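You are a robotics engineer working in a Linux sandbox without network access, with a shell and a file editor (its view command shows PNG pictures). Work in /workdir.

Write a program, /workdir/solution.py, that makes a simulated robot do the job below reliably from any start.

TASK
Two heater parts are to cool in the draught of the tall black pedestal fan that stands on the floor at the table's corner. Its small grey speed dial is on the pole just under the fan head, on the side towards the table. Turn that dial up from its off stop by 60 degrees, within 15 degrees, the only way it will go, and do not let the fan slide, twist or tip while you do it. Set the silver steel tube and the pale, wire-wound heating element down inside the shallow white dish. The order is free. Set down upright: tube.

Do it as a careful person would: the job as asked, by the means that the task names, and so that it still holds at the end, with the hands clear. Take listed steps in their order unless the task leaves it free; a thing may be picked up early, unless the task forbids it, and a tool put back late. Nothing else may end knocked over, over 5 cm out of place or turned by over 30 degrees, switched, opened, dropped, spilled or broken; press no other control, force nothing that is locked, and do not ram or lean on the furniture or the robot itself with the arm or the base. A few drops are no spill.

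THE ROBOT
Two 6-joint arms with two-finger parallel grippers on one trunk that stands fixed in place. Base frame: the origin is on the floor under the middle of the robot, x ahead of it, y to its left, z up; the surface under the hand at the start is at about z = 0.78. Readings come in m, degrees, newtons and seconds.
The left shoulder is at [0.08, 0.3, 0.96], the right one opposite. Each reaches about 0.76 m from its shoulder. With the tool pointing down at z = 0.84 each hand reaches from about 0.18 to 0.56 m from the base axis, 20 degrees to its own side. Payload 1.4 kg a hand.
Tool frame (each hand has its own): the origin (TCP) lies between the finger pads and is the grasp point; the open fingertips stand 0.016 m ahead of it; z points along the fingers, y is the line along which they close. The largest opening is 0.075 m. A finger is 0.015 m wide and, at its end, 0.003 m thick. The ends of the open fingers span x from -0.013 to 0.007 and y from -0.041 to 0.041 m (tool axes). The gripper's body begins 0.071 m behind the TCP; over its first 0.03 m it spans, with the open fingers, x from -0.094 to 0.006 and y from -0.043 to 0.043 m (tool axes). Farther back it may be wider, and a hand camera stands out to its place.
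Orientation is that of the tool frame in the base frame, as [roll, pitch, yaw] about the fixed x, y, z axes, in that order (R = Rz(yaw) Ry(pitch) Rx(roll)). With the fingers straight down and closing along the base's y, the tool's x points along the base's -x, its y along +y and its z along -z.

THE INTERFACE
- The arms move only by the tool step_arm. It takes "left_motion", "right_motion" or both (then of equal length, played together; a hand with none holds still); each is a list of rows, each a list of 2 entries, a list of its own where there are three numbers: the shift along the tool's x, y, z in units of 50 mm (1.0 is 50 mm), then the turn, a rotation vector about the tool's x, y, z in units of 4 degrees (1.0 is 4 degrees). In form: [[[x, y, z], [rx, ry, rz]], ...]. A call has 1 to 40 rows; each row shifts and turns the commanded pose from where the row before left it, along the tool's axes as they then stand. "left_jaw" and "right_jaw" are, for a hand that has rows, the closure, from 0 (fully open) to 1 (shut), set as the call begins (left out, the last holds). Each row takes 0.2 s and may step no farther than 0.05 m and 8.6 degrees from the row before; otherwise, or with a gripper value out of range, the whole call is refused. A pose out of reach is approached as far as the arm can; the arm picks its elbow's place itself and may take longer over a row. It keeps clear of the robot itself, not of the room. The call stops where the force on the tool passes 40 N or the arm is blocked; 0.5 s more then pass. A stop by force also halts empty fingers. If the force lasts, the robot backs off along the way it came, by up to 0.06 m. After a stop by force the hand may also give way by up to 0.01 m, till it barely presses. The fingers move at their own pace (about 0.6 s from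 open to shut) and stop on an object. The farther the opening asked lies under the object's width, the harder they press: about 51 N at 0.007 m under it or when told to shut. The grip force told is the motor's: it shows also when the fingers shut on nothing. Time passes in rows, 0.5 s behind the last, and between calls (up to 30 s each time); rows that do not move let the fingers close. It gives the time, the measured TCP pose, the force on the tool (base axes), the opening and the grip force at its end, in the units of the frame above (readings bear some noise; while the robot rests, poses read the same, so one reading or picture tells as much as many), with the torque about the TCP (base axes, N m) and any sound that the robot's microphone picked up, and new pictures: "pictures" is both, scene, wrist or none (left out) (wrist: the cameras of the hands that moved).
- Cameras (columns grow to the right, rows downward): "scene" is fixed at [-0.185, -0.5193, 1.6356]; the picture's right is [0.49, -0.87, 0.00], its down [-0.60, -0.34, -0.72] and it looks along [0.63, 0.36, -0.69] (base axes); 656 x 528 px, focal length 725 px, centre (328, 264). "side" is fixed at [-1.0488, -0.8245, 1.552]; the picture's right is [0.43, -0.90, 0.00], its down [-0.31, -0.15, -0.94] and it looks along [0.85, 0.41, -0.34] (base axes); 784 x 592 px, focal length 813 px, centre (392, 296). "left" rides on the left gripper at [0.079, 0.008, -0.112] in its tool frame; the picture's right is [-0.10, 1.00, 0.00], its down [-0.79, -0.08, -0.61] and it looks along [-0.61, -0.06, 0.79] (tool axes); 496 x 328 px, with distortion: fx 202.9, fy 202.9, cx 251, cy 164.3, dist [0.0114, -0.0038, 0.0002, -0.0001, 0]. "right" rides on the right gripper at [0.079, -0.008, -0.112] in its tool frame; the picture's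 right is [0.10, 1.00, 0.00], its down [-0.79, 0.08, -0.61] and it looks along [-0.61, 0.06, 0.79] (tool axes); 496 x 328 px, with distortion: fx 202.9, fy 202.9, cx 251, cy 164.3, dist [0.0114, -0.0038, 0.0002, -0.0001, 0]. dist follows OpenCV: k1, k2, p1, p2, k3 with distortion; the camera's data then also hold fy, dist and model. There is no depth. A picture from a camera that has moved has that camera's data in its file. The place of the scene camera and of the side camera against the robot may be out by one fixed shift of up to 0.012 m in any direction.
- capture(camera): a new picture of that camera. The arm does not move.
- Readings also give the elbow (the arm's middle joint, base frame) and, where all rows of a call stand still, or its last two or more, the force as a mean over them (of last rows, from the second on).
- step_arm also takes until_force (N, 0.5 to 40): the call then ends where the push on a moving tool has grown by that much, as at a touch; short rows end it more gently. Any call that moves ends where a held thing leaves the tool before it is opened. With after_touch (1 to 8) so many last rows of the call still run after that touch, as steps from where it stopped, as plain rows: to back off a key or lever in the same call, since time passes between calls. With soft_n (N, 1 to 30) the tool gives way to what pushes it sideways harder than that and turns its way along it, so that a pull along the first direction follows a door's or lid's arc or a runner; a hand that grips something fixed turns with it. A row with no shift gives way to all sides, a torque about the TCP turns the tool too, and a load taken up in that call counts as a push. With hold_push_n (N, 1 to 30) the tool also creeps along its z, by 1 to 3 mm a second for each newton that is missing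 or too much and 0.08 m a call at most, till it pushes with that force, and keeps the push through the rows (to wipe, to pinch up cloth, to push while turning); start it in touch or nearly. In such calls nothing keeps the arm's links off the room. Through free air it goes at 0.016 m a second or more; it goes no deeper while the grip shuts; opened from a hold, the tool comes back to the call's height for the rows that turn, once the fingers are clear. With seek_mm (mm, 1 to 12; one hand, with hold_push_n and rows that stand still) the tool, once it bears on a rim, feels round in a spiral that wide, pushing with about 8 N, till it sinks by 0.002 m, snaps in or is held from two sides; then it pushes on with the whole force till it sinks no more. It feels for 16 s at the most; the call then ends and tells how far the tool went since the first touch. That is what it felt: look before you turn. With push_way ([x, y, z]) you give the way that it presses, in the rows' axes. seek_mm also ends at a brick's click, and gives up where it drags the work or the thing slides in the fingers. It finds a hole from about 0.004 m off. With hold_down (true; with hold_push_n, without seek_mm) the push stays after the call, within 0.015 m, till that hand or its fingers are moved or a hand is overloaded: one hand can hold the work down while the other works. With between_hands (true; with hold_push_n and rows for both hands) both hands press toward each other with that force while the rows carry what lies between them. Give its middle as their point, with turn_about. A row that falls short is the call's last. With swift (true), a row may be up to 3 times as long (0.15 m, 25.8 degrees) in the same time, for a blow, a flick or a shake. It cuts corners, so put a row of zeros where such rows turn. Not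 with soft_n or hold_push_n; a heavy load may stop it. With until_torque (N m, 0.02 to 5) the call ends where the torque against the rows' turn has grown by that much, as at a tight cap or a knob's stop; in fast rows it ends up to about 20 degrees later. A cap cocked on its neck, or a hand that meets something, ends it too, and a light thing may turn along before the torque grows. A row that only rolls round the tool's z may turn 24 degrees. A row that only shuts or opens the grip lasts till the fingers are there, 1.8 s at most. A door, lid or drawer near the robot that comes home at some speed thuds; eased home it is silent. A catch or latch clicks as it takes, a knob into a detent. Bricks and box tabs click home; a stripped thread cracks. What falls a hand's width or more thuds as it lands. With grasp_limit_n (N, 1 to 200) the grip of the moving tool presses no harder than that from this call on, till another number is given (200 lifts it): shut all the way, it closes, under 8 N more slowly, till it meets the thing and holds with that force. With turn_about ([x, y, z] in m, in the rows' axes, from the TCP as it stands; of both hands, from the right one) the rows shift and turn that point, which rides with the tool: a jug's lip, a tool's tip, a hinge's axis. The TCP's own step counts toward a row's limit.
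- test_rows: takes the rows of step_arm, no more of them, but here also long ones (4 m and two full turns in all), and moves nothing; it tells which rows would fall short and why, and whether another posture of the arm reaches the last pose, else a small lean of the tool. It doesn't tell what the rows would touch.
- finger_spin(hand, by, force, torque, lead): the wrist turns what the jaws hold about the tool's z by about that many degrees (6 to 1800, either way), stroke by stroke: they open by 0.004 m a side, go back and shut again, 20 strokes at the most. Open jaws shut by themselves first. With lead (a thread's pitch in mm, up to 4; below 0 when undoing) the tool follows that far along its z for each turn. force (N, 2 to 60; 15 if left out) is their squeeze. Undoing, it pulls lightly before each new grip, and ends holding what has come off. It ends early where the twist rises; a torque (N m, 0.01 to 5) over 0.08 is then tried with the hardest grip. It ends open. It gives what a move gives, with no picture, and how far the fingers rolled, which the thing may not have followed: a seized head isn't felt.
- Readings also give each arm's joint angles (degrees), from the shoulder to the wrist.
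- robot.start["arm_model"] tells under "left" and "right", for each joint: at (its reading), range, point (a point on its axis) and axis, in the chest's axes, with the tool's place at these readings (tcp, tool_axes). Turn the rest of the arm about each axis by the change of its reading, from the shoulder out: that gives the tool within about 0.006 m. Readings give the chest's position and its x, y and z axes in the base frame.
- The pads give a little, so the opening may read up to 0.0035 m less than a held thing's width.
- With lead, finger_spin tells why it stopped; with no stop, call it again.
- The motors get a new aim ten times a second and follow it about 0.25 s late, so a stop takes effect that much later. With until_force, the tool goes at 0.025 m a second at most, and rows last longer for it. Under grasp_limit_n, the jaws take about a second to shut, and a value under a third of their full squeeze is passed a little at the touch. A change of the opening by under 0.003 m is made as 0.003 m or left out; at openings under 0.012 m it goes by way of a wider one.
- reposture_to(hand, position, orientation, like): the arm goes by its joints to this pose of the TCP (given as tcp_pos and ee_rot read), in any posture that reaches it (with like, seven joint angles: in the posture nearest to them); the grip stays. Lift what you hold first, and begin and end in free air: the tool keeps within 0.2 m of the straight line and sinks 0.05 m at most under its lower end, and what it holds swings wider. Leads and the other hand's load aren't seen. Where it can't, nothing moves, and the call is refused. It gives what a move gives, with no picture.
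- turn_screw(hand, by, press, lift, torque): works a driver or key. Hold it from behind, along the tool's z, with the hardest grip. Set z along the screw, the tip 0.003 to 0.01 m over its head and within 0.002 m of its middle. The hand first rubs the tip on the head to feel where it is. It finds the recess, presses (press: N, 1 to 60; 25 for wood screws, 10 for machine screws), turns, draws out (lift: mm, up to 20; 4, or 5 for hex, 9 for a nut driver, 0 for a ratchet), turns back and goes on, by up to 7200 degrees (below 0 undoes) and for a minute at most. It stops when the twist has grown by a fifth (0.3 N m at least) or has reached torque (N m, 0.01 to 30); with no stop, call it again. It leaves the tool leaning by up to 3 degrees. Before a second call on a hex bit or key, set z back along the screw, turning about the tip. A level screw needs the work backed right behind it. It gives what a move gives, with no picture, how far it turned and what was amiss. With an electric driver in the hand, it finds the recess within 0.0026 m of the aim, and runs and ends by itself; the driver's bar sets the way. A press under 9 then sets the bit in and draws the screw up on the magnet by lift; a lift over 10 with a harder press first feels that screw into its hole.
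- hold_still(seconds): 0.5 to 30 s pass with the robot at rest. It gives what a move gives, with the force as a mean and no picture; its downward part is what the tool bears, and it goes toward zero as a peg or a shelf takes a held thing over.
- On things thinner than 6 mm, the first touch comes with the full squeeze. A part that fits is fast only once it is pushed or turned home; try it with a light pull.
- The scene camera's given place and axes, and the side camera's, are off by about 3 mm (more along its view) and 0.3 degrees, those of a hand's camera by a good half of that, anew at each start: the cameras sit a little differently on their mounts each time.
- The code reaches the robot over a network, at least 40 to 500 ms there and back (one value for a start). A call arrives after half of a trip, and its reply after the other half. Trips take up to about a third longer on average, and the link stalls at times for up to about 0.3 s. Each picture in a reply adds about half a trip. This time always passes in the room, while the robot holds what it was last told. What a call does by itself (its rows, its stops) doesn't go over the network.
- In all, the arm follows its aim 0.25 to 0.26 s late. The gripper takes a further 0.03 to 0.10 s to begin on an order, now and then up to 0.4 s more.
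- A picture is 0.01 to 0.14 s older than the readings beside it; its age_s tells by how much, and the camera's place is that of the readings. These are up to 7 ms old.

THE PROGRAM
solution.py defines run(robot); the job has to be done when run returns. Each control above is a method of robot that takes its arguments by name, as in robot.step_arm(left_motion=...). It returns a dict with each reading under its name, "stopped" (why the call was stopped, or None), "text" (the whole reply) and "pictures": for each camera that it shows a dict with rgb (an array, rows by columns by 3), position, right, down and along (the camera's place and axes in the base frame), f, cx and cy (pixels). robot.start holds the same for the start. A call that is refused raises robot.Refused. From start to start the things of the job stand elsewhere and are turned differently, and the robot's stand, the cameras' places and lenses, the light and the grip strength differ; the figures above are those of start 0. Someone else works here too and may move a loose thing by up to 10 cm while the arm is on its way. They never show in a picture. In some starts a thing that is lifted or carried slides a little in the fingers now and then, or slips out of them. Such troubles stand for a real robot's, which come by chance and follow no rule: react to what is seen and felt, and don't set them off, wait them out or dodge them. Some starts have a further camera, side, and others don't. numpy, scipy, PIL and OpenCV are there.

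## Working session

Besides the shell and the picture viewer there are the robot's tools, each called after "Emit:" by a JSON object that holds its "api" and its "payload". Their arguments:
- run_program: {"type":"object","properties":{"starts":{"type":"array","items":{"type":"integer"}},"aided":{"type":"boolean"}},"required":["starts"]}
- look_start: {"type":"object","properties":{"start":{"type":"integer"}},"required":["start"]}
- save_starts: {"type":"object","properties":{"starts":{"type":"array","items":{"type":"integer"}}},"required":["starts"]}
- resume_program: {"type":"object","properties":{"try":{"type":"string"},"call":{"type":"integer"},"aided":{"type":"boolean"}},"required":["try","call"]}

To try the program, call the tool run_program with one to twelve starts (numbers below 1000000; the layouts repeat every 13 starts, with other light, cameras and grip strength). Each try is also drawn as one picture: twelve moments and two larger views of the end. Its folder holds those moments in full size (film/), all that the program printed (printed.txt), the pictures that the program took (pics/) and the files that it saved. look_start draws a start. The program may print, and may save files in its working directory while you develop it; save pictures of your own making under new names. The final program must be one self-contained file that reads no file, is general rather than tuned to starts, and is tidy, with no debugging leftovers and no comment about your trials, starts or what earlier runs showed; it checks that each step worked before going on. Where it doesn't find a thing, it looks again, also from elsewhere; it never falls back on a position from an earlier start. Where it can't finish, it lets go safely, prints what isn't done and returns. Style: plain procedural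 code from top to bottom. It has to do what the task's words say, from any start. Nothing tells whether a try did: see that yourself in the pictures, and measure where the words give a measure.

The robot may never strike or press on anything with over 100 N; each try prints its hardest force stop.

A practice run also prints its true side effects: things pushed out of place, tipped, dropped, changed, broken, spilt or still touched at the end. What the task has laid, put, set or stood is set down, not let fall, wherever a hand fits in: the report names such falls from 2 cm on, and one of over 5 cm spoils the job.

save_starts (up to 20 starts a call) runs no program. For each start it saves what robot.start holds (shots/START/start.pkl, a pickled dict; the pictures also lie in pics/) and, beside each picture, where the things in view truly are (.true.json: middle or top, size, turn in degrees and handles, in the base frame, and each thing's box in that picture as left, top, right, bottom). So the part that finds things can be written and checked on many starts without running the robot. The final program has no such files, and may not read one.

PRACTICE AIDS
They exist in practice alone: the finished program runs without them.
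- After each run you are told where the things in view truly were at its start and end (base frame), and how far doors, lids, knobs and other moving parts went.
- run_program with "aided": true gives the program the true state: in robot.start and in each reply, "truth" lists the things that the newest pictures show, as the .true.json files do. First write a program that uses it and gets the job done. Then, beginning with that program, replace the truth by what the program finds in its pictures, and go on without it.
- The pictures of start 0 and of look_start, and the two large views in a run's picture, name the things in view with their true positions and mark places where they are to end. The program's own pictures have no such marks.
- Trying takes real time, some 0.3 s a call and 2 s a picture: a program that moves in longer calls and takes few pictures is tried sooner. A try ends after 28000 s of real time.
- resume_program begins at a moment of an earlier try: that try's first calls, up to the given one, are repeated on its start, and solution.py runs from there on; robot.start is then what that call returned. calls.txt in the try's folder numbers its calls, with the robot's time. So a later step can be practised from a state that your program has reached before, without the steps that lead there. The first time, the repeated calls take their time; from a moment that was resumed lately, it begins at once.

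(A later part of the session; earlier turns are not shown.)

```bash
cd /workdir; cat src/p2.py
```

```text
# ---------------------------------------------------------------- what is believed
# One Gaussian holds the place (x, y, yaw, z, pitch, roll) of each object, the pose error of each fixed camera, and for
# each arm its joint offsets, its joint slack, a shift of the whole arm, and the error of its camera's mount.

PARTS = ("element", "tube")
THINGS = ("dish",) + PARTS
OBJECTS = ("bench", "fan") + THINGS
SIZES = {"right": 21, "left": 21, "scene": 6, "side": 6, **dict.fromkeys(OBJECTS, 6)}
SLOT = {name: np.arange(end - size, end) for (name, size), end in zip(SIZES.items(), np.cumsum(list(SIZES.values())))}
SLACK = np.array([0.2, 0.3, 0.35, 0.55, 0.45, 0.35])


def read_pose(reply, hand):
    rot = Rotation.from_euler("xyz", reply[hand + "_ee_rot"], degrees=True).as_matrix()
    return frame(rot, reply[hand + "_tcp_pos"])


def first_belief(reply):
    """The arms read best where they start: there the shift of the whole arm cancels the joint offsets."""
    spread = np.eye(sum(SIZES.values()))
    for name in ("scene", "side"):
        spread[SLOT[name], SLOT[name]] = [0.005] * 3 + [0.007] * 3
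    for hand in HANDS:
        slot = SLOT[hand]
        spread[slot, slot] = np.r_[0.8, 0.5, 0.6, 1.8, 2.8, 2.8, SLACK, [0.002] * 3, [0.003] * 3, [0.0015] * 3]
        q = solve_joints(hand, read_pose(reply, hand))
        tips = link_frames(hand, q + np.vstack([np.zeros(6), np.eye(6)]))[3][:, :3, 3]
        spread[slot[12:15]] -= (tips[1:] - tips[0]).T @ spread[slot[:6]]
    return np.zeros(len(spread)), spread @ spread.T


def true_pose(state, hand, reading):
    """Where the tool really is when it reads as this pose."""
    error = state[..., SLOT[hand]]
    q = solve_joints(hand, reading) + error[..., :6] + error[..., 6:12]
    return shift(error[..., 12:15]) @ link_frames(hand, q)[3]


def reading_joints(state, hand, pose):
    """What the joints read when the tool really is at this pose."""
    error = state[SLOT[hand]]
    return solve_joints(hand, shift(-error[12:15]) @ pose) - error[:6] - error[6:12]


def pose_of(values):
    x, y, yaw, z, pitch, roll = np.moveaxis(values, -1, 0)
    return flat(x, y, yaw, z) @ frame(turn(Y, pitch) @ turn(X, roll), 0 * Z)


def values_of(pose):
    (x, y, z), (a, b, c) = np.moveaxis(pose[..., :3, 3], -1, 0), np.moveaxis(pose[..., 2, :3], -1, 0)
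    return np.stack([x, y, yaw_of(pose), z, *np.degrees([np.arctan2(-a, np.hypot(b, c)), np.arctan2(b, c)])], -1)


def place_of(state, name):
    return pose_of(state[..., SLOT[name]])


def camera_of(state, view):
    error = state[..., SLOT[view["name"]][-6:]]
    camera = view["camera"] @ frame(rotmat(error[..., :3]), error[..., 3:])
    if view["name"] not in HANDS:
        return camera
    return true_pose(state, view["name"], view["reading"]) @ inverse(view["reading"]) @ camera


def assume(belief, slot, mean, spread, modes=None):
    """A belief in which these entries are started afresh; each row of modes is a way they may vary together."""
    state, cov = belief[0].copy(), belief[1].copy()
    state[slot], cov[slot], cov[:, slot] = mean, 0, 0
    cov[np.ix_(slot, slot)] = np.diag(np.square(spread)) + (0 if modes is None else modes.T @ modes)
    return state, cov


def loosen(belief, slot, keep, spread):
    """A belief in which these entries have wandered: they keep a share of their value and gain some doubt."""
    state, cov = belief[0].copy(), belief[1].copy()
    state[slot] *= keep
    cov[slot] *= keep
    cov[:, slot] *= keep
    cov[slot, slot] += np.square(spread)
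    return state, cov


# ---------------------------------------------------------------- pictures


def project(view, camera, points):
    """Pixels of points; those behind or far beside the lens land outside the picture."""
    p = carry(inverse(camera), points)
    xy = p[..., :2] / np.maximum(p[..., 2:], 0.005)
    r = np.minimum(xy[..., :1] ** 2 + xy[..., 1:] ** 2, 3)
    return xy * (1 + view["dist"][0] * r + view["dist"][1] * r * r) * view["focal"] + view["centre"]


def sample(image, pixels):
    """Interpolated picture values at pixels of any array shape; zero outside."""
    points = np.clip(pixels, -9, 9999).reshape(-1, 2).astype(np.float32)
    grid = np.pad(points, ((0, 512 - len(points) % 512), (0, 0))).reshape(-1, 512, 2)
    values = cv2.remap(image, grid, None, cv2.INTER_LINEAR).reshape(grid.shape[0] * 512, -1)
    return values[:len(points)].reshape(pixels.shape[:-1] + image.shape[2:])


def corners(low, high):
    return np.stack(combos(*zip(low, high)), -1).astype(float)


def cover(view, pose, points, grow=3):
    """Mark as hidden the part of the picture that the convex body with these corners takes up."""
    pixels = np.clip(project(view, view["camera"], carry(pose, points)), -4000, 4000)
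    hull = cv2.convexHull(pixels.round().astype(np.int32))
    cv2.fillConvexPoly(view["free"], hull, 0)
    cv2.polylines(view["free"], [hull], True, 0, 2 * grow + 1)


def camera_frame(picture):
    axes = np.array([picture[k] for k in ("right", "down", "along")]).T
    return frame(Rotation.from_matrix(axes).as_matrix(), picture["position"])


def make_view(reply, name):
    """A picture (as logarithms, so that light does not matter) with its camera, and with the robot masked out."""
    picture = reply["pictures"][name]
    rgb = picture["rgb"].astype(np.float32)
    view = {"name": name, "camera": camera_frame(picture), "dist": picture.get("dist", (0, 0)),
            "centre": np.array([picture["cx"], picture["cy"]]),
            "focal": np.array([picture["f"], picture.get("fy", picture["f"])]),
            "image": np.log(cv2.GaussianBlur(rgb, (0, 0), 0.6) + 10), "evidence": None,
            "free": np.pad(np.ones(np.subtract(rgb.shape[:2], 4), np.float32), 2)}
    if name in HANDS:
        tool = view["reading"] = read_pose(reply, name)
        half = reply[name + "_width"] / 2
        finger = np.vstack([corners([-0.006, half, 0.015], [0.007, half + 0.003, 0.015]),
                            corners([-0.08, half, -0.075], [0.009, half + 0.022, -0.061])])
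        for body in (finger, finger * [1, -1, 1], corners([-0.094, -0.046, -0.09], [0.009, 0.046, -0.061])):
            cover(view, tool, body)
        return view
    cover(view, DECK[1], corners(-DECK[2], DECK[2]), 1)
    for hand in HANDS:
        centres, radii = body_balls(hand, solve_joints(hand, read_pose(reply, hand)), reply[hand + "_width"])
        sizes = picture["f"] * (radii + 0.004) / np.maximum(carry(inverse(view["camera"]), centres)[:, 2], 0.1)
        for pixel, size in zip(np.clip(project(view, view["camera"], centres), -4000, 4000), sizes):
            cv2.circle(view["free"], pixel.astype(int).tolist(), int(size), 0, -1)
    return view


# ---------------------------------------------------------------- edge models
# A model gives, for an eye in the object's frame, one row for each point on an edge: its place, the edge's
# direction, and what lies to the left of it as the eye sees it (1: the brighter side, -1: the darker, 0: either).


def circle(radius, z, count=24):
    a = np.linspace(0, 2 * np.pi, count, endpoint=False)
    return np.stack([radius * np.cos(a), radius * np.sin(a), np.full(count, z)], -1)


def rectangle(a, b, z):
    return np.array([[-a, -b, z], [a, -b, z], [a, b, z], [-a, b, z]])


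def lathe(*rings):
    return np.vstack([circle(radius, z) for radius, z in rings])


def facing(points, height):
    """Points turned from about z to about x, at this height."""
    return points[:, [2, 0, 1]] + height * Z


def trace(path, sign, step, closed=True):
    path = np.vstack([path, path[:1]] if closed else [path])
    way = np.r_[0, np.cumsum(np.linalg.norm(np.diff(path, axis=0), axis=1))]
    count = max(int(round(way[-1] / step)), 1)
    marks = (np.arange(count) + 0.5) / count * way[-1]
    points = np.stack([np.interp(marks, way, c) for c in path.T], -1)
    return np.c_[points, unit(np.diff(path, axis=0))[np.searchsorted(way, marks) - 1], np.full(count, sign)]


def outline(points, eye, sign, step, along=None):
    """The silhouette of a convex body, with the body to its left; if an axis is given, only the parts along it."""
    ahead = unit(points.mean(0) - eye)
    right = unit(np.cross(ahead, [0.3, 0.2, 1]))
    rays = (points - eye) / np.maximum((points - eye) @ ahead, 0.005)[:, None]
    plane = np.stack([rays @ right, rays @ np.cross(right, ahead)], -1).astype(np.float32)
    edges = trace(points[cv2.convexHull(plane, returnPoints=False)[:, 0]], sign, step)
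    return edges if along is None else edges[np.abs(edges[:, 3:6] @ along) > 0.9]


def fan_edges(eye):
    box = np.vstack([corners(-half, half) for half in [0.03, 0.03, 0.055] - 0.008 * (1 - np.eye(3))]) + DIAL_Z * Z
    motor = facing(lathe((0.055, -0.115), (0.0675, -0.071), (0.0675, 0.1), (0.052, 0.115)), HEAD_Z)
    edges = [outline(lathe((POLE_RADIUS, 0.1), (POLE_RADIUS, 0.88)), eye, -1, 0.025, Z),
             outline(lathe((POLE_RADIUS, 1.02), (POLE_RADIUS, 1.07)), eye, -1, 0.012, Z),
             trace(circle(0.2, 0.017), 0, 0.045), outline(box, eye, -1, 0.007), outline(motor, eye, -1, 0.02)]
    sight = eye - [DIAL_OUT, 0, DIAL_Z]
    if np.linalg.norm(sight) < 0.35:
        rims = [(DIAL_RADIUS - inset, DIAL_OUT + s * (DIAL_HALF - 0.002 + inset)) for s in (-1, 1) for inset in (0, 0.002)]
        edges.append(outline(facing(lathe(*rims), DIAL_Z), eye, 0, 0.002))
        if unit(sight)[0] > 0.1:
            for centre in circle(0.0256, 0, 6)[:4]:
                edges.append(trace(facing(rectangle(0.0099, 0.0054, 0.0316) + centre, DIAL_Z), 1, 0.004))
    else:
        for side in (1, -1):
            hoop = trace(facing(circle(CAGE_RADIUS - 0.002, CAGE_OUT - 0.002, 90), HEAD_Z), side, 0.05)
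            hoop[:, :3] += side * 0.004 * unit(np.cross(eye - hoop[:, :3], hoop[:, 3:6]))
            edges.append(hoop)
    return np.vstack(edges)


def bench_edges(eye):
    rim = np.array([[0, -BENCH_WIDTH, 0], [0, 0, 0], [0.9, 0, 0]])
    edges = [trace(rim, -1, 0.015, False), outline(corners(*POST).clip(max=0.3), eye, 0, 0.04, Z)]
    for side, outward, depth in ((rim[:2], -X, 0.028), (rim[1:], Y, 0.068)):
        if eye @ outward > 0.3 * eye[2]:
            edges.append(trace(side - depth * Z, -1, 0.03, False))
    return np.vstack(edges)


def dish_edges(eye):
    foot = trace(rectangle(*(DISH_HALF - 0.006), 0), 1, 0.016)
    foot = foot[(np.cross(foot[:, 3:6], Z) * unit(eye - foot[:, :3])).sum(1) > 0.35]
    return np.vstack([trace(rectangle(*DISH_HALF, DISH_HEIGHT), 1, 0.01),
                      trace(rectangle(*(DISH_HALF - DISH_WALL), DISH_HEIGHT), -1, 0.01), foot])


def tube_edges(eye):
    sign = 0 if np.linalg.norm(eye) < 0.25 else -1
    body = outline(lathe((TUBE_RADIUS, 0.004), (TUBE_RADIUS, TUBE_HEIGHT)), eye, sign, 0.005)
    if eye[2] < TUBE_HEIGHT + 0.02:
        edges = [body]
    else:
        edges = [body[body[:, 2] < TUBE_HEIGHT - 0.003], trace(circle(TUBE_RADIUS - 0.0009, TUBE_HEIGHT), -1, 0.004)]
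    return np.vstack(edges + [outline(lathe((0.0195, 0.0005), (0.0195, 0.003)), eye, 0, 0.005)] * (sign == 0))


def element_edges(eye):
    middle = ELEMENT_HALF[2] * Z
    edges = [outline(corners([-0.042, -0.0142, -0.0142], [0.042, 0.0142, 0.0142]) + middle, eye, 0, 0.006, X)]
    for side in turn(X, [0, 90, 180, 270]):
        if unit((eye - middle) * [0.35, 1, 1]) @ side[:, 2] > 0.55:
            coil = trace(rectangle(0.038, 0.009, 0.0095) @ side.T + middle, -1, 0.006)
            plates = trace(rectangle(0.0417, 0.012, 0.0155) @ side.T + middle, -1, 0.003)
            edges += [coil[np.abs(coil[:, 3]) > 0.9], plates[np.abs(plates[:, 3]) < 0.1]]
    if np.linalg.norm(eye) < 0.25:
        whole = outline(corners([-0.0497, -0.0149, -0.0149], [0.0497, 0.0149, 0.0149]) + middle, eye, 0, 0.004)
        edges.append(whole[np.abs(whole[:, 0]) > 0.043])
    return np.vstack(edges)


MODELS = {"fan": fan_edges, "bench": bench_edges, "dish": dish_edges, "tube": tube_edges, "element": element_edges}
DARK_SPOTS = {"tube": lathe((0.008, TUBE_HEIGHT), (0.012, TUBE_HEIGHT)),
              "element": np.stack(combos(np.linspace(-0.033, 0.033, 12), *[[-0.004, 0.004]] * 2), -1) + ELEMENT_HALF[2] * Z}


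# ---------------------------------------------------------------- fitting the models to pictures


def edge_pixels(view, eye, edges):
    """Where the edge points lie in the picture and the direction to their left; eye: the camera in their frame."""
    pixels = project(view, eye, edges[:, :3])
    along = unit(project(view, eye, edges[:, :3] + 0.001 * edges[:, 3:6]) - pixels)
    return pixels, np.stack([along[..., 1], -along[..., 0]], -1)


def find_edges(view, eye, edges, reach):
    """For each edge point: its pixel and normal, how far along the normal an edge lies, and how clear that is."""
    pixels, normals = edge_pixels(view, eye, edges)
    marks = np.arange(-reach - 1.5, reach + 1.6, 0.5)
    line = pixels[:, None] + marks[:, None] * normals[:, None]
    beside = normals[:, None, ::-1] * [1, -1]
    colours = sum(sample(view["image"], line + k * beside) for k in (-1, 0, 1)) / 3
    step, sign = colours[:, 4:] - colours[:, :-4], edges[:, 6:]
    strength = np.where(sign == 0, np.hypot(step.mean(-1), 2 * step.std(-1)), step.mean(-1) * sign)
    strength *= sample(view["free"], line[:, 2:-2]) > 0.99
    marks, left, middle, right = marks[3:-3], strength[:, :-2], strength[:, 1:-1], strength[:, 2:]
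    peaks = np.where((middle > left) & (middle >= right), np.tanh(middle / 0.11), 0)
    rows, best = np.arange(len(edges)), np.argmax(peaks * np.exp(-(marks / reach) ** 2), 1)
    a, b, c = left[rows, best], middle[rows, best], right[rows, best]
    offsets = marks[best] + 0.25 * (a - c) / np.minimum(a - 2 * b + c, -1e-9)
    return pixels, normals, np.clip(offsets, -reach, reach), np.maximum(peaks[rows, best], 0)


def obstacles_of(state, names, room):
    return [obstacle for name in names for obstacle in object_obstacles(name, place_of(state, name), room)]


def in_sight(view, camera, points, shades):
    """Which points are in the picture and hidden neither by the robot nor by these obstacles."""
    seen = sample(view["free"], project(view, camera, points)) > 0.99
    rays = camera[:3, 3] - points[seen, None]
    steps = np.r_[np.arange(0.008, 0.1, 0.008), np.arange(0.1, 1.3, 0.025)][:, None]
    rays = points[seen, None] + unit(rays) * np.minimum(steps, np.linalg.norm(rays, axis=-1, keepdims=True))
    seen[seen] = np.all([distance(obstacle, rays).min(1) > -0.001 for obstacle in [DECK] + shades], 0)
    return seen


def visible_edges(state, view, name, known):
    camera, pose = camera_of(state, view), place_of(state, name)
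    edges = MODELS[name]((inverse(pose) @ camera)[:3, 3])
    pixels = project(view, camera, carry(pose, edges[:, :3]))
    edges = edges[np.unique(np.c_[pixels // 2, edges[:, 6]], axis=0, return_index=True)[1]]
    shades = obstacles_of(state, known, -0.002)
    if name == "fan":
        shades = [obstacle for obstacle in shades if obstacle[0] != "cage"]
        shades.append(rod(pose @ frame(turn(Y, 90), DIAL_Z * Z), DIAL_RADIUS - 0.002, DIAL_OUT - 0.003, DIAL_OUT + 0.003))
    return edges[in_sight(view, camera, carry(pose, edges[:, :3]), shades)]


def unexplained(state, view, known):
    """The picture with the edges of these objects masked out, so that they cannot be taken for something else."""
    free = view["free"].copy()
    for name in known:
        edges, eye = visible_edges(state, view, name, known), eyes_of(state, view, name)
        ends = edges[:, None, :3] + edges[:, None, 3:6] * [[-0.008], [0.008]]
        cv2.polylines(free, project(view, eye, ends).round().astype(np.int32), False, 0, 3)
    return {**view, "free": free, "evidence": None}


def darkness(state, views, name, known):
    """How much darker than the bench around it the tube's bore or the element's coil looks, where it shows best."""
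    pose, shades, options = place_of(state, name), obstacles_of(state, known, -0.002), [(0, 0)]
    for view in views:
        camera, shades_of_grey = camera_of(state, view), []
        for points in (carry(pose, DARK_SPOTS[name]), carry(pose, lathe((0.06, 0), (0.075, 0)))):
            points = points[in_sight(view, camera, points, shades)]
            shades_of_grey.append(sample(view["image"], project(view, camera, points)).mean(-1))
        dark, pale = shades_of_grey
        if len(dark) > 15 and len(pale) > 5:
            options.append((len(dark) / np.linalg.norm((camera - pose)[:3, 3]), np.percentile(pale, 75) - np.median(dark)))
    return max(options)[1]


def evidence_maps(view):
    """Half-size maps of how much an edge of each direction and kind stands out, for 5 tolerances."""
    image, maps = cv2.pyrDown(view["image"]), []
    gx, gy = cv2.Sobel(image, cv2.CV_32F, 1, 0) / 4, cv2.Sobel(image, cv2.CV_32F, 0, 1) / 4
    for a in np.arange(16) * np.pi / 8:
        across, along = gx * np.cos(a) + gy * np.sin(a), gy * np.cos(a) - gx * np.sin(a)
        skew = 2 * np.sqrt((along ** 2).mean(-1))
        maps.append([across.mean(-1) - skew, np.sqrt((across ** 2).mean(-1)) - skew])
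    maps = np.tanh(np.maximum(np.array(maps, np.float32), 0) / 0.1).reshape((32,) + image.shape[:2])
    free = cv2.erode(view["free"], np.ones((3, 3)))[::2, ::2]
    levels = []
    for size in (1, 3, 5, 9, 15):
        kernel = cv2.getStructuringElement(cv2.MORPH_ELLIPSE, (size, size))
        spread = np.array([cv2.blur(cv2.dilate(m * free, kernel), (size, size)) for m in maps])
        spread = spread.reshape((16, 2) + free.shape)
        levels.append((100 * free * (spread - 0.7 * spread.mean(0) - 0.2)).astype(np.int8))
    return np.array(levels)


def match(view, name, eyes, metres, pixels, most=50):
    """Scores for many poses of the camera in an object's frame, with a tolerance in metres plus pixels."""
    if view["evidence"] is None:
        view["evidence"] = evidence_maps(view)
    height, width = view["evidence"].shape[-2:]
    scores, groups = np.zeros(len(eyes)), np.round(unit(eyes[:, :3, 3]) * 5) @ [1, 11, 121]
    for group in np.unique(groups):
        members = np.flatnonzero(groups == group)
        edges = MODELS[name](eyes[members, :3, 3].mean(0))
        edges = edges[::len(edges) // most + 1]
        spots, normals = edge_pixels(view, eyes[members], edges)
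        ranges = np.linalg.norm(edges[:, :3] - eyes[members, None, :3, 3], axis=-1)
        level = np.searchsorted([1.5, 3, 6, 11], pixels + metres * view["focal"][0] / ranges)
        way = np.round(np.arctan2(normals[..., 1], normals[..., 0]) * 8 / np.pi).astype(int) + 8 * (edges[:, 6] < 0)
        u, v = np.moveaxis(np.clip(spots / 2 + 0.5, 0, [width - 1, height - 1]).astype(int), -1, 0)
        scores[members] = view["evidence"][level, way % 16, (edges[:, 6] == 0) * 1, v, u].mean(1) / 100
    return scores


def eyes_of(states, view, name):
    return inverse(place_of(states, name)) @ camera_of(states, view)


def refine(belief, state, views, names, known, reaches=(6, 4, 3, 2, 2)):
    """Fit the edges from this state on. Returns the new belief, a score, and each object's (found, visible) edges."""
    mean, cov = belief
    prior, nudges = np.linalg.inv(cov), 0.01 * np.sqrt(np.diag(cov))
    for index, reach in enumerate(reaches):
        if index in (0, 2):
            parts = [(view, name, visible_edges(state, view, name, known)) for view in views for name in names]
        hessian, pull, tally = prior.copy(), prior @ (mean - state), {name: np.zeros(2) for name in names}
        for view, name, edges in parts:
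            if len(edges) < 4:
                continue
            slot = np.r_[SLOT[view["name"]], SLOT[name]]
            pixels, normals, offsets, clear = find_edges(view, eyes_of(state, view, name), edges, reach)
            moved = project(view, eyes_of(state + np.diag(nudges)[slot], view, name), edges[:, :3])
            slopes = ((moved - pixels) * normals).sum(-1) / nudges[slot, None]
            weights = clear / (1 + (3 * offsets / reach) ** 2) * min(0.6, 40 / len(edges))
            hessian[np.ix_(slot, slot)] += slopes * weights @ slopes.T
            pull[slot] += slopes @ (weights * offsets)
            tally[name] += (clear * np.exp(-(offsets / 1.5) ** 2)).sum(), len(edges)
        state = state + np.linalg.solve(hessian, pull)
    score = sum(found - 0.3 * visible for found, visible in tally.values()) - (state - mean) @ prior @ (state - mean)
    return (state, np.linalg.inv(hessian)), score, tally


def align(belief, views, names, known, hints=()):
    """Search the likely states for the one that fits the pictures best, and refine it."""
    rng, (mean, cov) = np.random.default_rng(0), belief
    root, draws = np.linalg.cholesky(cov), np.zeros((1, len(mean)))
    for width, tolerance in ((1.1, 7), (0.4, 4), (0.2, 2)):
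        draws = np.vstack([draws, np.repeat(draws, 600 // len(draws), 0) + width * rng.normal(size=(600, len(mean)))])
        states = mean + draws @ root.T
        scores = sum(match(view, name, eyes_of(states, view, name), 0, tolerance, 90) for view in views for name in names)
        draws = draws[np.argsort(-scores)[:20]]
    starts = [mean, *hints, *(mean + draws[:2] @ root.T)]
    return max((refine(belief, start, views, names, known) for start in starts), key=lambda fit: fit[1])


def search(belief, views, name, places, step, swing, count=4):
    """The best few distinct places for an object, from a grid with these steps (m, degrees). What shows well in one
    picture counts for more than what shows poorly in all."""
    (state, cov), rng = belief, np.random.default_rng(0)
    states = state + rng.normal(size=(30, len(state))) @ np.linalg.cholesky(cov).T
    doubts = [0.8 * view["focal"][0] * np.linalg.norm(camera_of(states, view)[:, :3, 2].std(0)) for view in views]

    def score(places, metres):
        total = 0
        for view, doubt in zip(views, doubts):
            eyes = inverse(pose_of(places)) @ camera_of(state, view)
            fit = match(view, name, eyes, metres, doubt)
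            if name in DARK_SPOTS:
                grey = view["image"].mean(-1)
                dark = (np.percentile(grey, 90) - grey).clip(0.1, 1).astype(np.float32) * view["free"]
                fit = (fit + 0.1) * sample(dark, project(view, eyes, DARK_SPOTS[name][::5])).mean(1)
            total = total + fit * np.abs(fit)
        return total

    scores, found = score(places, 0.6 * step), []
    for _ in range(3 * count):
        best = places[np.argmax(scores)]
        scores[np.linalg.norm(places[:, :2] - best[:2], axis=1) < 1.6 * step] *= 0.35
        near = best + rng.uniform(-1, 1, (150, 6)) * [step, step, swing, 0, 0, 0]
        near_scores = score(near, 0.15 * step)
        found.append((near_scores.max(), near[np.argmax(near_scores)]))
    return [place for _, place in sorted(found, key=lambda f: -f[0])[:count]]
```

```bash
cd /workdir; cat src/p3.py src/p3b.py
```

```text
# ---------------------------------------------------------------- moving
# The job is one dictionary: the robot, its last reply, the belief, the objects found so far, the part that is held
# with the tool's pose in that part's frame, and for each hand the commanded pose, the way its joints last moved, and
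# its joints at the last look.


def start_job(robot):
    reply = robot.start
    return {"robot": robot, "reply": reply, "belief": first_belief(reply), "known": [], "expected": THINGS,
            "held": None, "grip": None, "set down": set(), "clicks": 0, "rng": np.random.default_rng(0),
            "command": {hand: read_pose(reply, hand) for hand in HANDS},
            "lean": {hand: np.zeros(6) for hand in HANDS},
            "looked": {hand: solve_joints(hand, read_pose(reply, hand)) for hand in HANDS}}


def place(job, name):
    return place_of(job["belief"][0], name)


def missing(job):
    return [name for name in job["expected"] if name not in job["known"]]


def forget(job, name):
    job["known"] = [other for other in job["known"] if other != name]


def joints_read(job, hand):
    return solve_joints(hand, read_pose(job["reply"], hand))


def tool_pose(job, hand):
    return true_pose(job["belief"][0], hand, read_pose(job["reply"], hand))


def opening_of(job, hand):
    return job["reply"][hand + "_width"]


def load_of(job):
    """Balls in the tool frame that cover the held part, also if it should slide down in the fingers."""
    if job["held"] is None:
        return None
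    balls = np.vstack([thing_balls(job["held"]) - [0, 0, drop, 0] for drop in (0, 0.025)])
    return np.c_[carry(inverse(job["grip"]), balls[:, :3]), balls[:, 3]]


def own_body(job, hand):
    other = HANDS[hand == "right"]
    return [DECK, MAST] + arm_obstacles(other, joints_read(job, other), 0.03)


def surroundings(job, hand, room):
    """All that an arm must keep clear of. While a thing is missing, it may stand anywhere on the bench."""
    obstacles = obstacles_of(job["belief"][0], [name for name in job["known"] if name != job["held"]], room)
    if "bench" in job["known"] and missing(job):
        obstacles.append(block(place(job, "bench"), [0, -BENCH_WIDTH, 0], [2.5, 0, TUBE_HEIGHT + DISH_FLOOR], room))
    return obstacles + own_body(job, hand)


def reach_margin(job, hand, poses):
    """The joints at these poses, and by how many degrees they keep within reach; one less for each missing mm."""
    q = solve_joints(hand, poses)
    margin = np.minimum(joint_margin(q), joint_margin(reading_joints(job["belief"][0], hand, poses)))
    return q, margin - 1000 * apart(link_frames(hand, q)[3], poses)[0]


def leeway(job, hand, poses, opening):
    """How far the arm keeps from its surroundings at these poses (-1 where it cannot reach), and its joints there."""
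    q, margin = reach_margin(job, hand, poses)
    free = np.full(margin.shape, -1.0)
    if np.any(margin > 4):
        free[margin > 4] = clearance(hand, q[margin > 4], opening, surroundings(job, hand, 0), load_of(job))
    return free, q


def send(job, hand, poses, opening=None, **options):
    """Command these poses, one a row unless a step is too long for that. Returns why the arm stopped, or None."""
    poses = np.concatenate([job["command"][hand][None], poses])
    metres, degrees = apart(poses[:-1], poses[1:])
    parts = np.maximum(metres / 0.048, degrees / 8.3).astype(int) + 1
    poses = np.concatenate([between(a, b, np.arange(1, n + 1) / n) for a, b, n in zip(poses, poses[1:], parts)])
    if opening is not None:
        options[hand + "_jaw"] = float(np.clip(1 - opening / FULL_OPENING, 0, 1))
    for batch in np.array_split(poses, (len(poses) + 39) // 40):
        steps = inverse(np.concatenate([job["command"][hand][None], batch[:-1]])) @ batch
        rows = np.stack([steps[:, :3, 3] / 0.05, np.degrees(rotvec(steps[:, :3, :3])) / 4], 1).tolist()
        job["reply"] = reply = job["robot"].step_arm(**{hand + "_motion": rows}, **options)
        job["clicks"] += "click" in str(reply.get("heard"))
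        lost = reply["stopped"] or "out of reach" in reply["text"] or apart(batch[-1], read_pose(reply, hand))[0] > 0.05
        job["command"][hand] = read_pose(reply, hand) if lost else batch[-1]
        if lost:
            debug("lost", job=job, hand=hand)
            return reply["stopped"] or "fell short"
    return None


def dead_band(hand, q):
    """How far each joint trails its command, in degrees: friction grows with the lever that a joint bears."""
    upper, fore, wrist, tool = (f[:2, 3] for f in link_frames(hand, q))
    levers = np.linalg.norm(tool - np.array([upper, fore, wrist]), axis=1)
    return np.r_[0.2, [0, 0.25, 0.3] + levers * [1.35, 0.6, 1.6], 0.3, 0.25]


def follow(job, hand, poses, speed=0.1, **options):
    """Lead the tool through these true poses, with a soft start and stop and with friction made up for."""
    q = np.vstack([joints_read(job, hand), reading_joints(job["belief"][0], hand, poses)])
    path = link_frames(hand, q)[3]
    metres, degrees = apart(path[:-1], path[1:])
    way = np.r_[0, np.cumsum(np.maximum(metres, degrees * max(0.003, speed / 30)) + 1e-9)]
    count = int(np.ceil(way[-1] / (speed * 0.2))) + 2
    ramp = np.minimum(np.minimum(np.arange(count), np.arange(count)[::-1]) + 0.7, 2)
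    q = np.stack([np.interp(np.r_[0, np.cumsum(ramp)] / ramp.sum() * way[-1], way, c) for c in q.T], -1)
    lean, aims = job["lean"][hand], []
    sag = solve_joints(hand, job["command"][hand]) - q[0] - lean * dead_band(hand, q[0])
    for before, after in zip(q, q[1:]):
        lean = np.clip(lean + (after - before) / 0.15, -1, 1)
        aims.append(after + sag + lean * dead_band(hand, after))
    job["lean"][hand] = lean
    return send(job, hand, link_frames(hand, np.clip(aims, JOINT_LOW + 3, JOINT_HIGH))[3], **options)


def glide(job, hand, goal, speed=0.08, **options):
    return follow(job, hand, between(tool_pose(job, hand), goal, np.linspace(0.1, 1, 10)), speed, **options)


def settle(job, hand, goal, within=0.002, tries=3):
    """Lead the soft arm on until it has come to the goal; ease off if it is held up. Returns the distance that is left."""
    for _ in range(tries):
        metres, degrees = apart(tool_pose(job, hand), goal)
        if (metres < within and degrees < 1.5) or glide(job, hand, goal, 0.04):
            break
        short = (goal - tool_pose(job, hand))[:3, 3]
        if np.linalg.norm(short) > 0.009 + 0.15 * metres:
            send(job, hand, shift(-short) @ job["command"][hand][None])
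            break
    return apart(tool_pose(job, hand), goal)[0]


def set_jaws(job, hand, opening, rows=3, **options):
    return send(job, hand, np.array([job["command"][hand]] * rows), opening, **options)


def travel(job, hand, goal, room=0.015, speed=0.18, **options):
    """Go to a pose round the obstacles. Returns whether the arm got there."""
    start, end = solve_joints(hand, np.array([tool_pose(job, hand), goal]))
    path = plan_joint_path(hand, start, end, opening_of(job, hand), surroundings(job, hand, room), load_of(job))
    return path is not None and not follow(job, hand, path, speed, **options)


def rise(job, hand):
    """Take the hand up and back in a straight line, just far enough to have room."""
    now = tool_pose(job, hand)
    back, up = combos(np.arange(0, 0.101, 0.02), np.arange(0, 0.161, 0.02))
    offsets = up[:, None] * Z + back[:, None] * unit((arm_base(hand) - now[:3, 3]) * [1, 1, 0])
    free = leeway(job, hand, shift(np.linspace(0, offsets, 7)) @ now, opening_of(job, hand))[0]
    worth = np.minimum(free[-1], 0.035) + 5 * np.minimum(free.min(0) - min(free[0, 0], 0.01), 0) - 0.05 * up - 0.08 * back
    if np.argmax(worth) > 0:
        glide(job, hand, shift(offsets[np.argmax(worth)]) @ now)


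# ---------------------------------------------------------------- looking


def photograph(job, hand, pictures="wrist"):
    """New pictures, with the arm at rest. The slack of its joints has changed by as much as they have moved."""
    send(job, hand, job["command"][hand][None], pictures=pictures)
    q = joints_read(job, hand)
    keep = min(0.9, np.exp(-np.linalg.norm(q - job["looked"][hand]) / 40))
    job["belief"] = loosen(job["belief"], SLOT[hand][6:12], keep, SLACK * np.sqrt(1 - keep ** 2))
    job["looked"][hand] = q
    return [make_view(job["reply"], name) for name in job["reply"]["pictures"]]


def camera_mount(job, hand):
    """The hand's camera in its tool frame."""
    start = job["robot"].start
    return inverse(read_pose(start, hand)) @ camera_frame(start["pictures"][hand])


def aim_camera(job, hand, target, eyes):
    """Tool poses, at random rolls, that put the camera at these places with the target in view above the fingers."""
    ahead, rng = unit(target - eyes), job["rng"]
    right = unit(np.cross(rng.normal(size=eyes.shape), ahead))
    rot = np.stack([right, np.cross(ahead, right), ahead], -1)
    rot = rot @ turn(X, -rng.uniform(0, 24, len(eyes))) @ turn(Y, rng.uniform(-25, 25, len(eyes)))
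    return frame(rot, eyes) @ inverse(camera_mount(job, hand))


def go_to_view(job, hand, target, eyes, merits, room, posture=None):
    """Bring the camera to the best of these places that has room and needs no strange posture."""
    poses = aim_camera(job, hand, target, eyes)
    free, q = leeway(job, hand, poses, opening_of(job, hand))
    strange = np.linalg.norm((q - (joints_read(job, hand) if posture is None else posture)) * [1, 1, 1, 1, 1, 0.5], axis=1)
    worth = merits - strange / 120 + 60 * np.minimum(free - room, 0) + np.minimum(joint_margin(q) - 20, 0) / 30
    return any(travel(job, hand, poses[i], room / 2) for i in np.argsort(-worth)[:4] if free[i] > room / 2)
# ---------------------------------------------------------------- finding the objects

FRESH = {name: [metres, metres, degrees, 0.0003, 0.05, 0.05] for name, metres, degrees in
         (("bench", 0.02, 2), ("fan", 0.015, 6), ("dish", 0.01, 5), ("element", 0.008, 6), ("tube", 0.008, 5))}
CONVINCING = {"bench": 0.45, "fan": 0.4, "dish": 0.55, "element": 0.58, "tube": 0.5}


def guess_bench(belief, views):
    """Where the corner of a pale, colourless top fits best into a plan of the room at table height."""
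    cells = np.stack(combos(*[np.arange(-130, 131) / 100] * 2, [TABLE_Z]), -1).reshape(261, 261, 3)
    plan = 0
    for view in views:
        low, high = view["image"].min(-1), view["image"].max(-1)
        pale = np.clip((low - 1.5 * (high - low) - np.percentile(high, 95) + 0.7) / 0.2, -1, 1)
        plan = plan + sample((pale * view["free"]).astype(np.float32), project(view, camera_of(belief[0], view), cells))
    plan, pattern, options = plan.clip(-0.3, 1), np.full((140, 43), -1, np.float32), []
    pattern[20:, :33] = 1
    for yaw in range(-90, 91, 2):
        turned = (cells @ turn(Z, yaw).T)[..., :2]
        scores = cv2.filter2D(sample(plan, turned[..., ::-1] * 100 + 130), -1, pattern, None, (33, 20), 0, cv2.BORDER_CONSTANT)
        scores[np.linalg.norm(turned, axis=-1) > 0.8] = 0
        options.append((scores.max(), *turned.reshape(-1, 2)[np.argmax(scores)], yaw))
    corner, nearby = flat(*max(options)[1:]), combos(np.arange(-0.3, 0.31, 0.02), [-0.02, 0, 0.02], [-3, 0, 3])
    return [values_of(corner), *search(belief, views, "bench", values_of(corner @ flat(*nearby, 0)), 0.02, 3)]


def guess_fan(belief, views):
    """Places for the fan: on the floor near the bench's corner, facing the bench."""
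    x, y, swing = combos(np.arange(-0.4, 0.8, 0.025), np.arange(0.1, 0.8, 0.025), np.arange(-45, 46, 15))
    poses = place_of(belief[0], "bench") @ flat(x, y, np.degrees(np.arctan2(-0.18 - y, 0.5 - x)) + swing, -TABLE_Z)
    places = search(belief, views, "fan", values_of(poses), 0.025, 12, 3)
    return [*places, *values_of(pose_of(places[0]) @ flat(0, 0, [-30, -15, 15, 30], 0))]


def guess_thing(belief, views, name, known):
    """Places for a loose thing on the bench or in the dish, clear of the known ones."""
    step, swing = {"dish": (0.016, 8), "tube": (0.008, 180), "element": (0.012, 10)}[name]
    x, y, yaw = combos(np.arange(0, 0.9, step), np.arange(-0.005, 0.015 - BENCH_WIDTH, -step), np.arange(0, 180, 1.5 * swing))
    poses = place_of(belief[0], "bench") @ flat(x, y, yaw, 0)
    poses = poses[np.min([apart(poses, shift(arm_base(hand)))[0] for hand in HANDS], 0) < 0.88]
    if name != "dish":
        if "dish" in known:
            poses[wall_gap(inverse(place_of(belief[0], "dish")) @ poses, name) > -0.015, 2, 3] += DISH_FLOOR
        poses = poses[gap(obstacles_of(belief[0], known, 0), carry(poses, thing_balls(name)[:, :3] + 0.005 * Z), 0) > 0.003]
    return search(belief, views, name, values_of(poses), step, swing)


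def find(belief, views, name, known):
    """The state in which an object shows best in these pictures, and how many of its edges are found there: none, if
    it is not convincing."""
    if name in THINGS:
        views = [unexplained(belief[0], view, [other for other in known if other != "fan"]) for view in views]
        guesses = guess_thing(belief, views, name, known)
    else:
        guesses = guess_fan(belief, views) if name == "fan" else guess_bench(belief, views)
    if belief[0][SLOT[name]].any():
        guesses.append(belief[0][SLOT[name]])
    fits = [align(assume(belief, SLOT[name], guess, FRESH[name]), views, [name], known + [name]) for guess in guesses]
    for (state, _), score, tally in sorted(fits, key=lambda fit: -fit[1]):
        found, visible = tally[name]
        dark = darkness(state, views, name, known) if name in PARTS else 1
        debug("find", name, state[SLOT[name]], round(score), tally[name].round(), round(float(dark), 2), [round(f[1]) for f in fits])
        if found > max(25, CONVINCING[name] * visible) and dark > 0.45:
            return state, found
    return belief[0], 0


def study(job, views, wanted=()):
    """Bring the belief up to these pictures: search for the wanted objects that are missing or fit poorly, and give
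    up the things that have left their places. Returns the names of the objects that show well."""
    before, untried, hints = job["belief"], [name for name in wanted if name != job["held"]], []
    while True:
        known = job["known"]
        names = [name for name in known if name != job["held"]]
        job["belief"], _, tally = align(before, views, names, known, hints) if names else (before, 0, {})
        debug("tally", {name: t.round().tolist() for name, t in tally.items()})
        for name in [name for name in untried if name not in tally or tally[name][0] < 0.7 * tally[name][1] - 5]:
            if name != "bench" and "bench" not in known:
                return []
            untried.remove(name)
            others = [other for other in known if other != name]
            state, found = find((job["belief"][0], job["belief"][1] + 0.1 * before[1]), views, name, others)
            if found > 1.25 * tally.get(name, [0])[0] + 5:
                before = assume(before, SLOT[name], state[SLOT[name]], FRESH[name])
                job["known"], hints = others + [name], [state]
                break
        else:
            gone = [name for name in THINGS if name in wanted and name in names and tally[name][0] < 0.35 * tally[name][1] - 5]
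            if not gone:
                return [name for name in names if tally[name][0] > max(12, 0.38 * tally[name][1])]
            job["known"] = [name for name in known if name not in gone]


def look(job, hand, wanted=(), pictures="wrist"):
    """Take pictures and study them. Returns the names of the objects that show well."""
    views = photograph(job, hand, pictures)
    for name in THINGS:
        job["belief"] = loosen(job["belief"], SLOT[name][:3], 1, [0.001, 0.001, 0.5])
    if holding(job, hand):
        carried = values_of(tool_pose(job, hand) @ inverse(job["grip"]))
        job["belief"] = assume(job["belief"], SLOT[job["held"]], carried, FRESH[job["held"]])
    return study(job, views, wanted)


def nearest_hand(point):
    return min(HANDS, key=lambda hand: np.linalg.norm(point - arm_base(hand)))


def look_down_at(job, hand, target, wanted):
    """Look at a place on the bench from above, and with the fixed cameras."""
    offsets = job["rng"].uniform([-0.3, -0.3, 0.2], [0.3, 0.3, 0.34], (8000, 3))
    rise(job, hand)
    go_to_view(job, hand, target, target + offsets, -8 * np.linalg.norm(offsets[:, :2], axis=1), 0.035)
    return look(job, hand, wanted, "both")


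def find_room(job):
    """Find the bench and the fan, and then make sure of them with the hand that is farther from the bench."""
    start = job["reply"]
    views = [make_view(start, name) for name in start["pictures"]]
    for attempt in range(4):
        study(job, views, OBJECTS[:2])
        if "fan" in job["known"]:
            break
        for hand in HANDS:
            glide(job, hand, shift(0.015 * Z) @ tool_pose(job, hand) @ frame(turn(Z, (-1) ** attempt * 20), 0 * Z))
        views = photograph(job, "left") + photograph(job, "right", "both")
    else:
        return False
    hand = HANDS[nearest_hand(place(job, "bench")[:3, 3]) == "right"]
    target = carry(place(job, "fan"), np.array([[0.05, 0, 1.08]]))
    eyes = arm_base(hand) + job["rng"].uniform([0.05, -0.3, -0.1], [0.45, 0.3, 0.2], (8000, 3))
    if go_to_view(job, hand, target, eyes, -10 * np.abs(np.linalg.norm(eyes - target, axis=1) - 0.5), 0.045):
        views = views + photograph(job, hand)
    rough = job["belief"], job["known"]
    job["belief"], job["known"] = first_belief(start), []
    for name in OBJECTS[:2]:
        job["belief"] = assume(job["belief"], SLOT[name], rough[0][0][SLOT[name]], FRESH[name])
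    study(job, views, OBJECTS)
    if "fan" not in job["known"]:
        job["belief"], job["known"] = rough
    return True


def find_things(job, hand):
    """Search for the loose things that are missing, first where they were last seen and then along the bench; give
    up those that are nowhere to be seen."""
    along = np.array([[0.3, -0.15, 0], [0.5, -0.18, 0], [0.12, -0.15, 0], [0.4, -0.08, 0], [0.25, -0.25, 0], [0.6, -0.12, 0]])
    last_seen = [place(job, name)[:3, 3] * [1, 1, 0] + TABLE_Z * Z for name in missing(job) if place(job, name)[2, 3] > 0]
    for target in last_seen + list(carry(place(job, "bench"), along)):
        if missing(job):
            look_down_at(job, hand, target, missing(job))
    job["expected"] = [name for name in THINGS if name in job["known"]]
```

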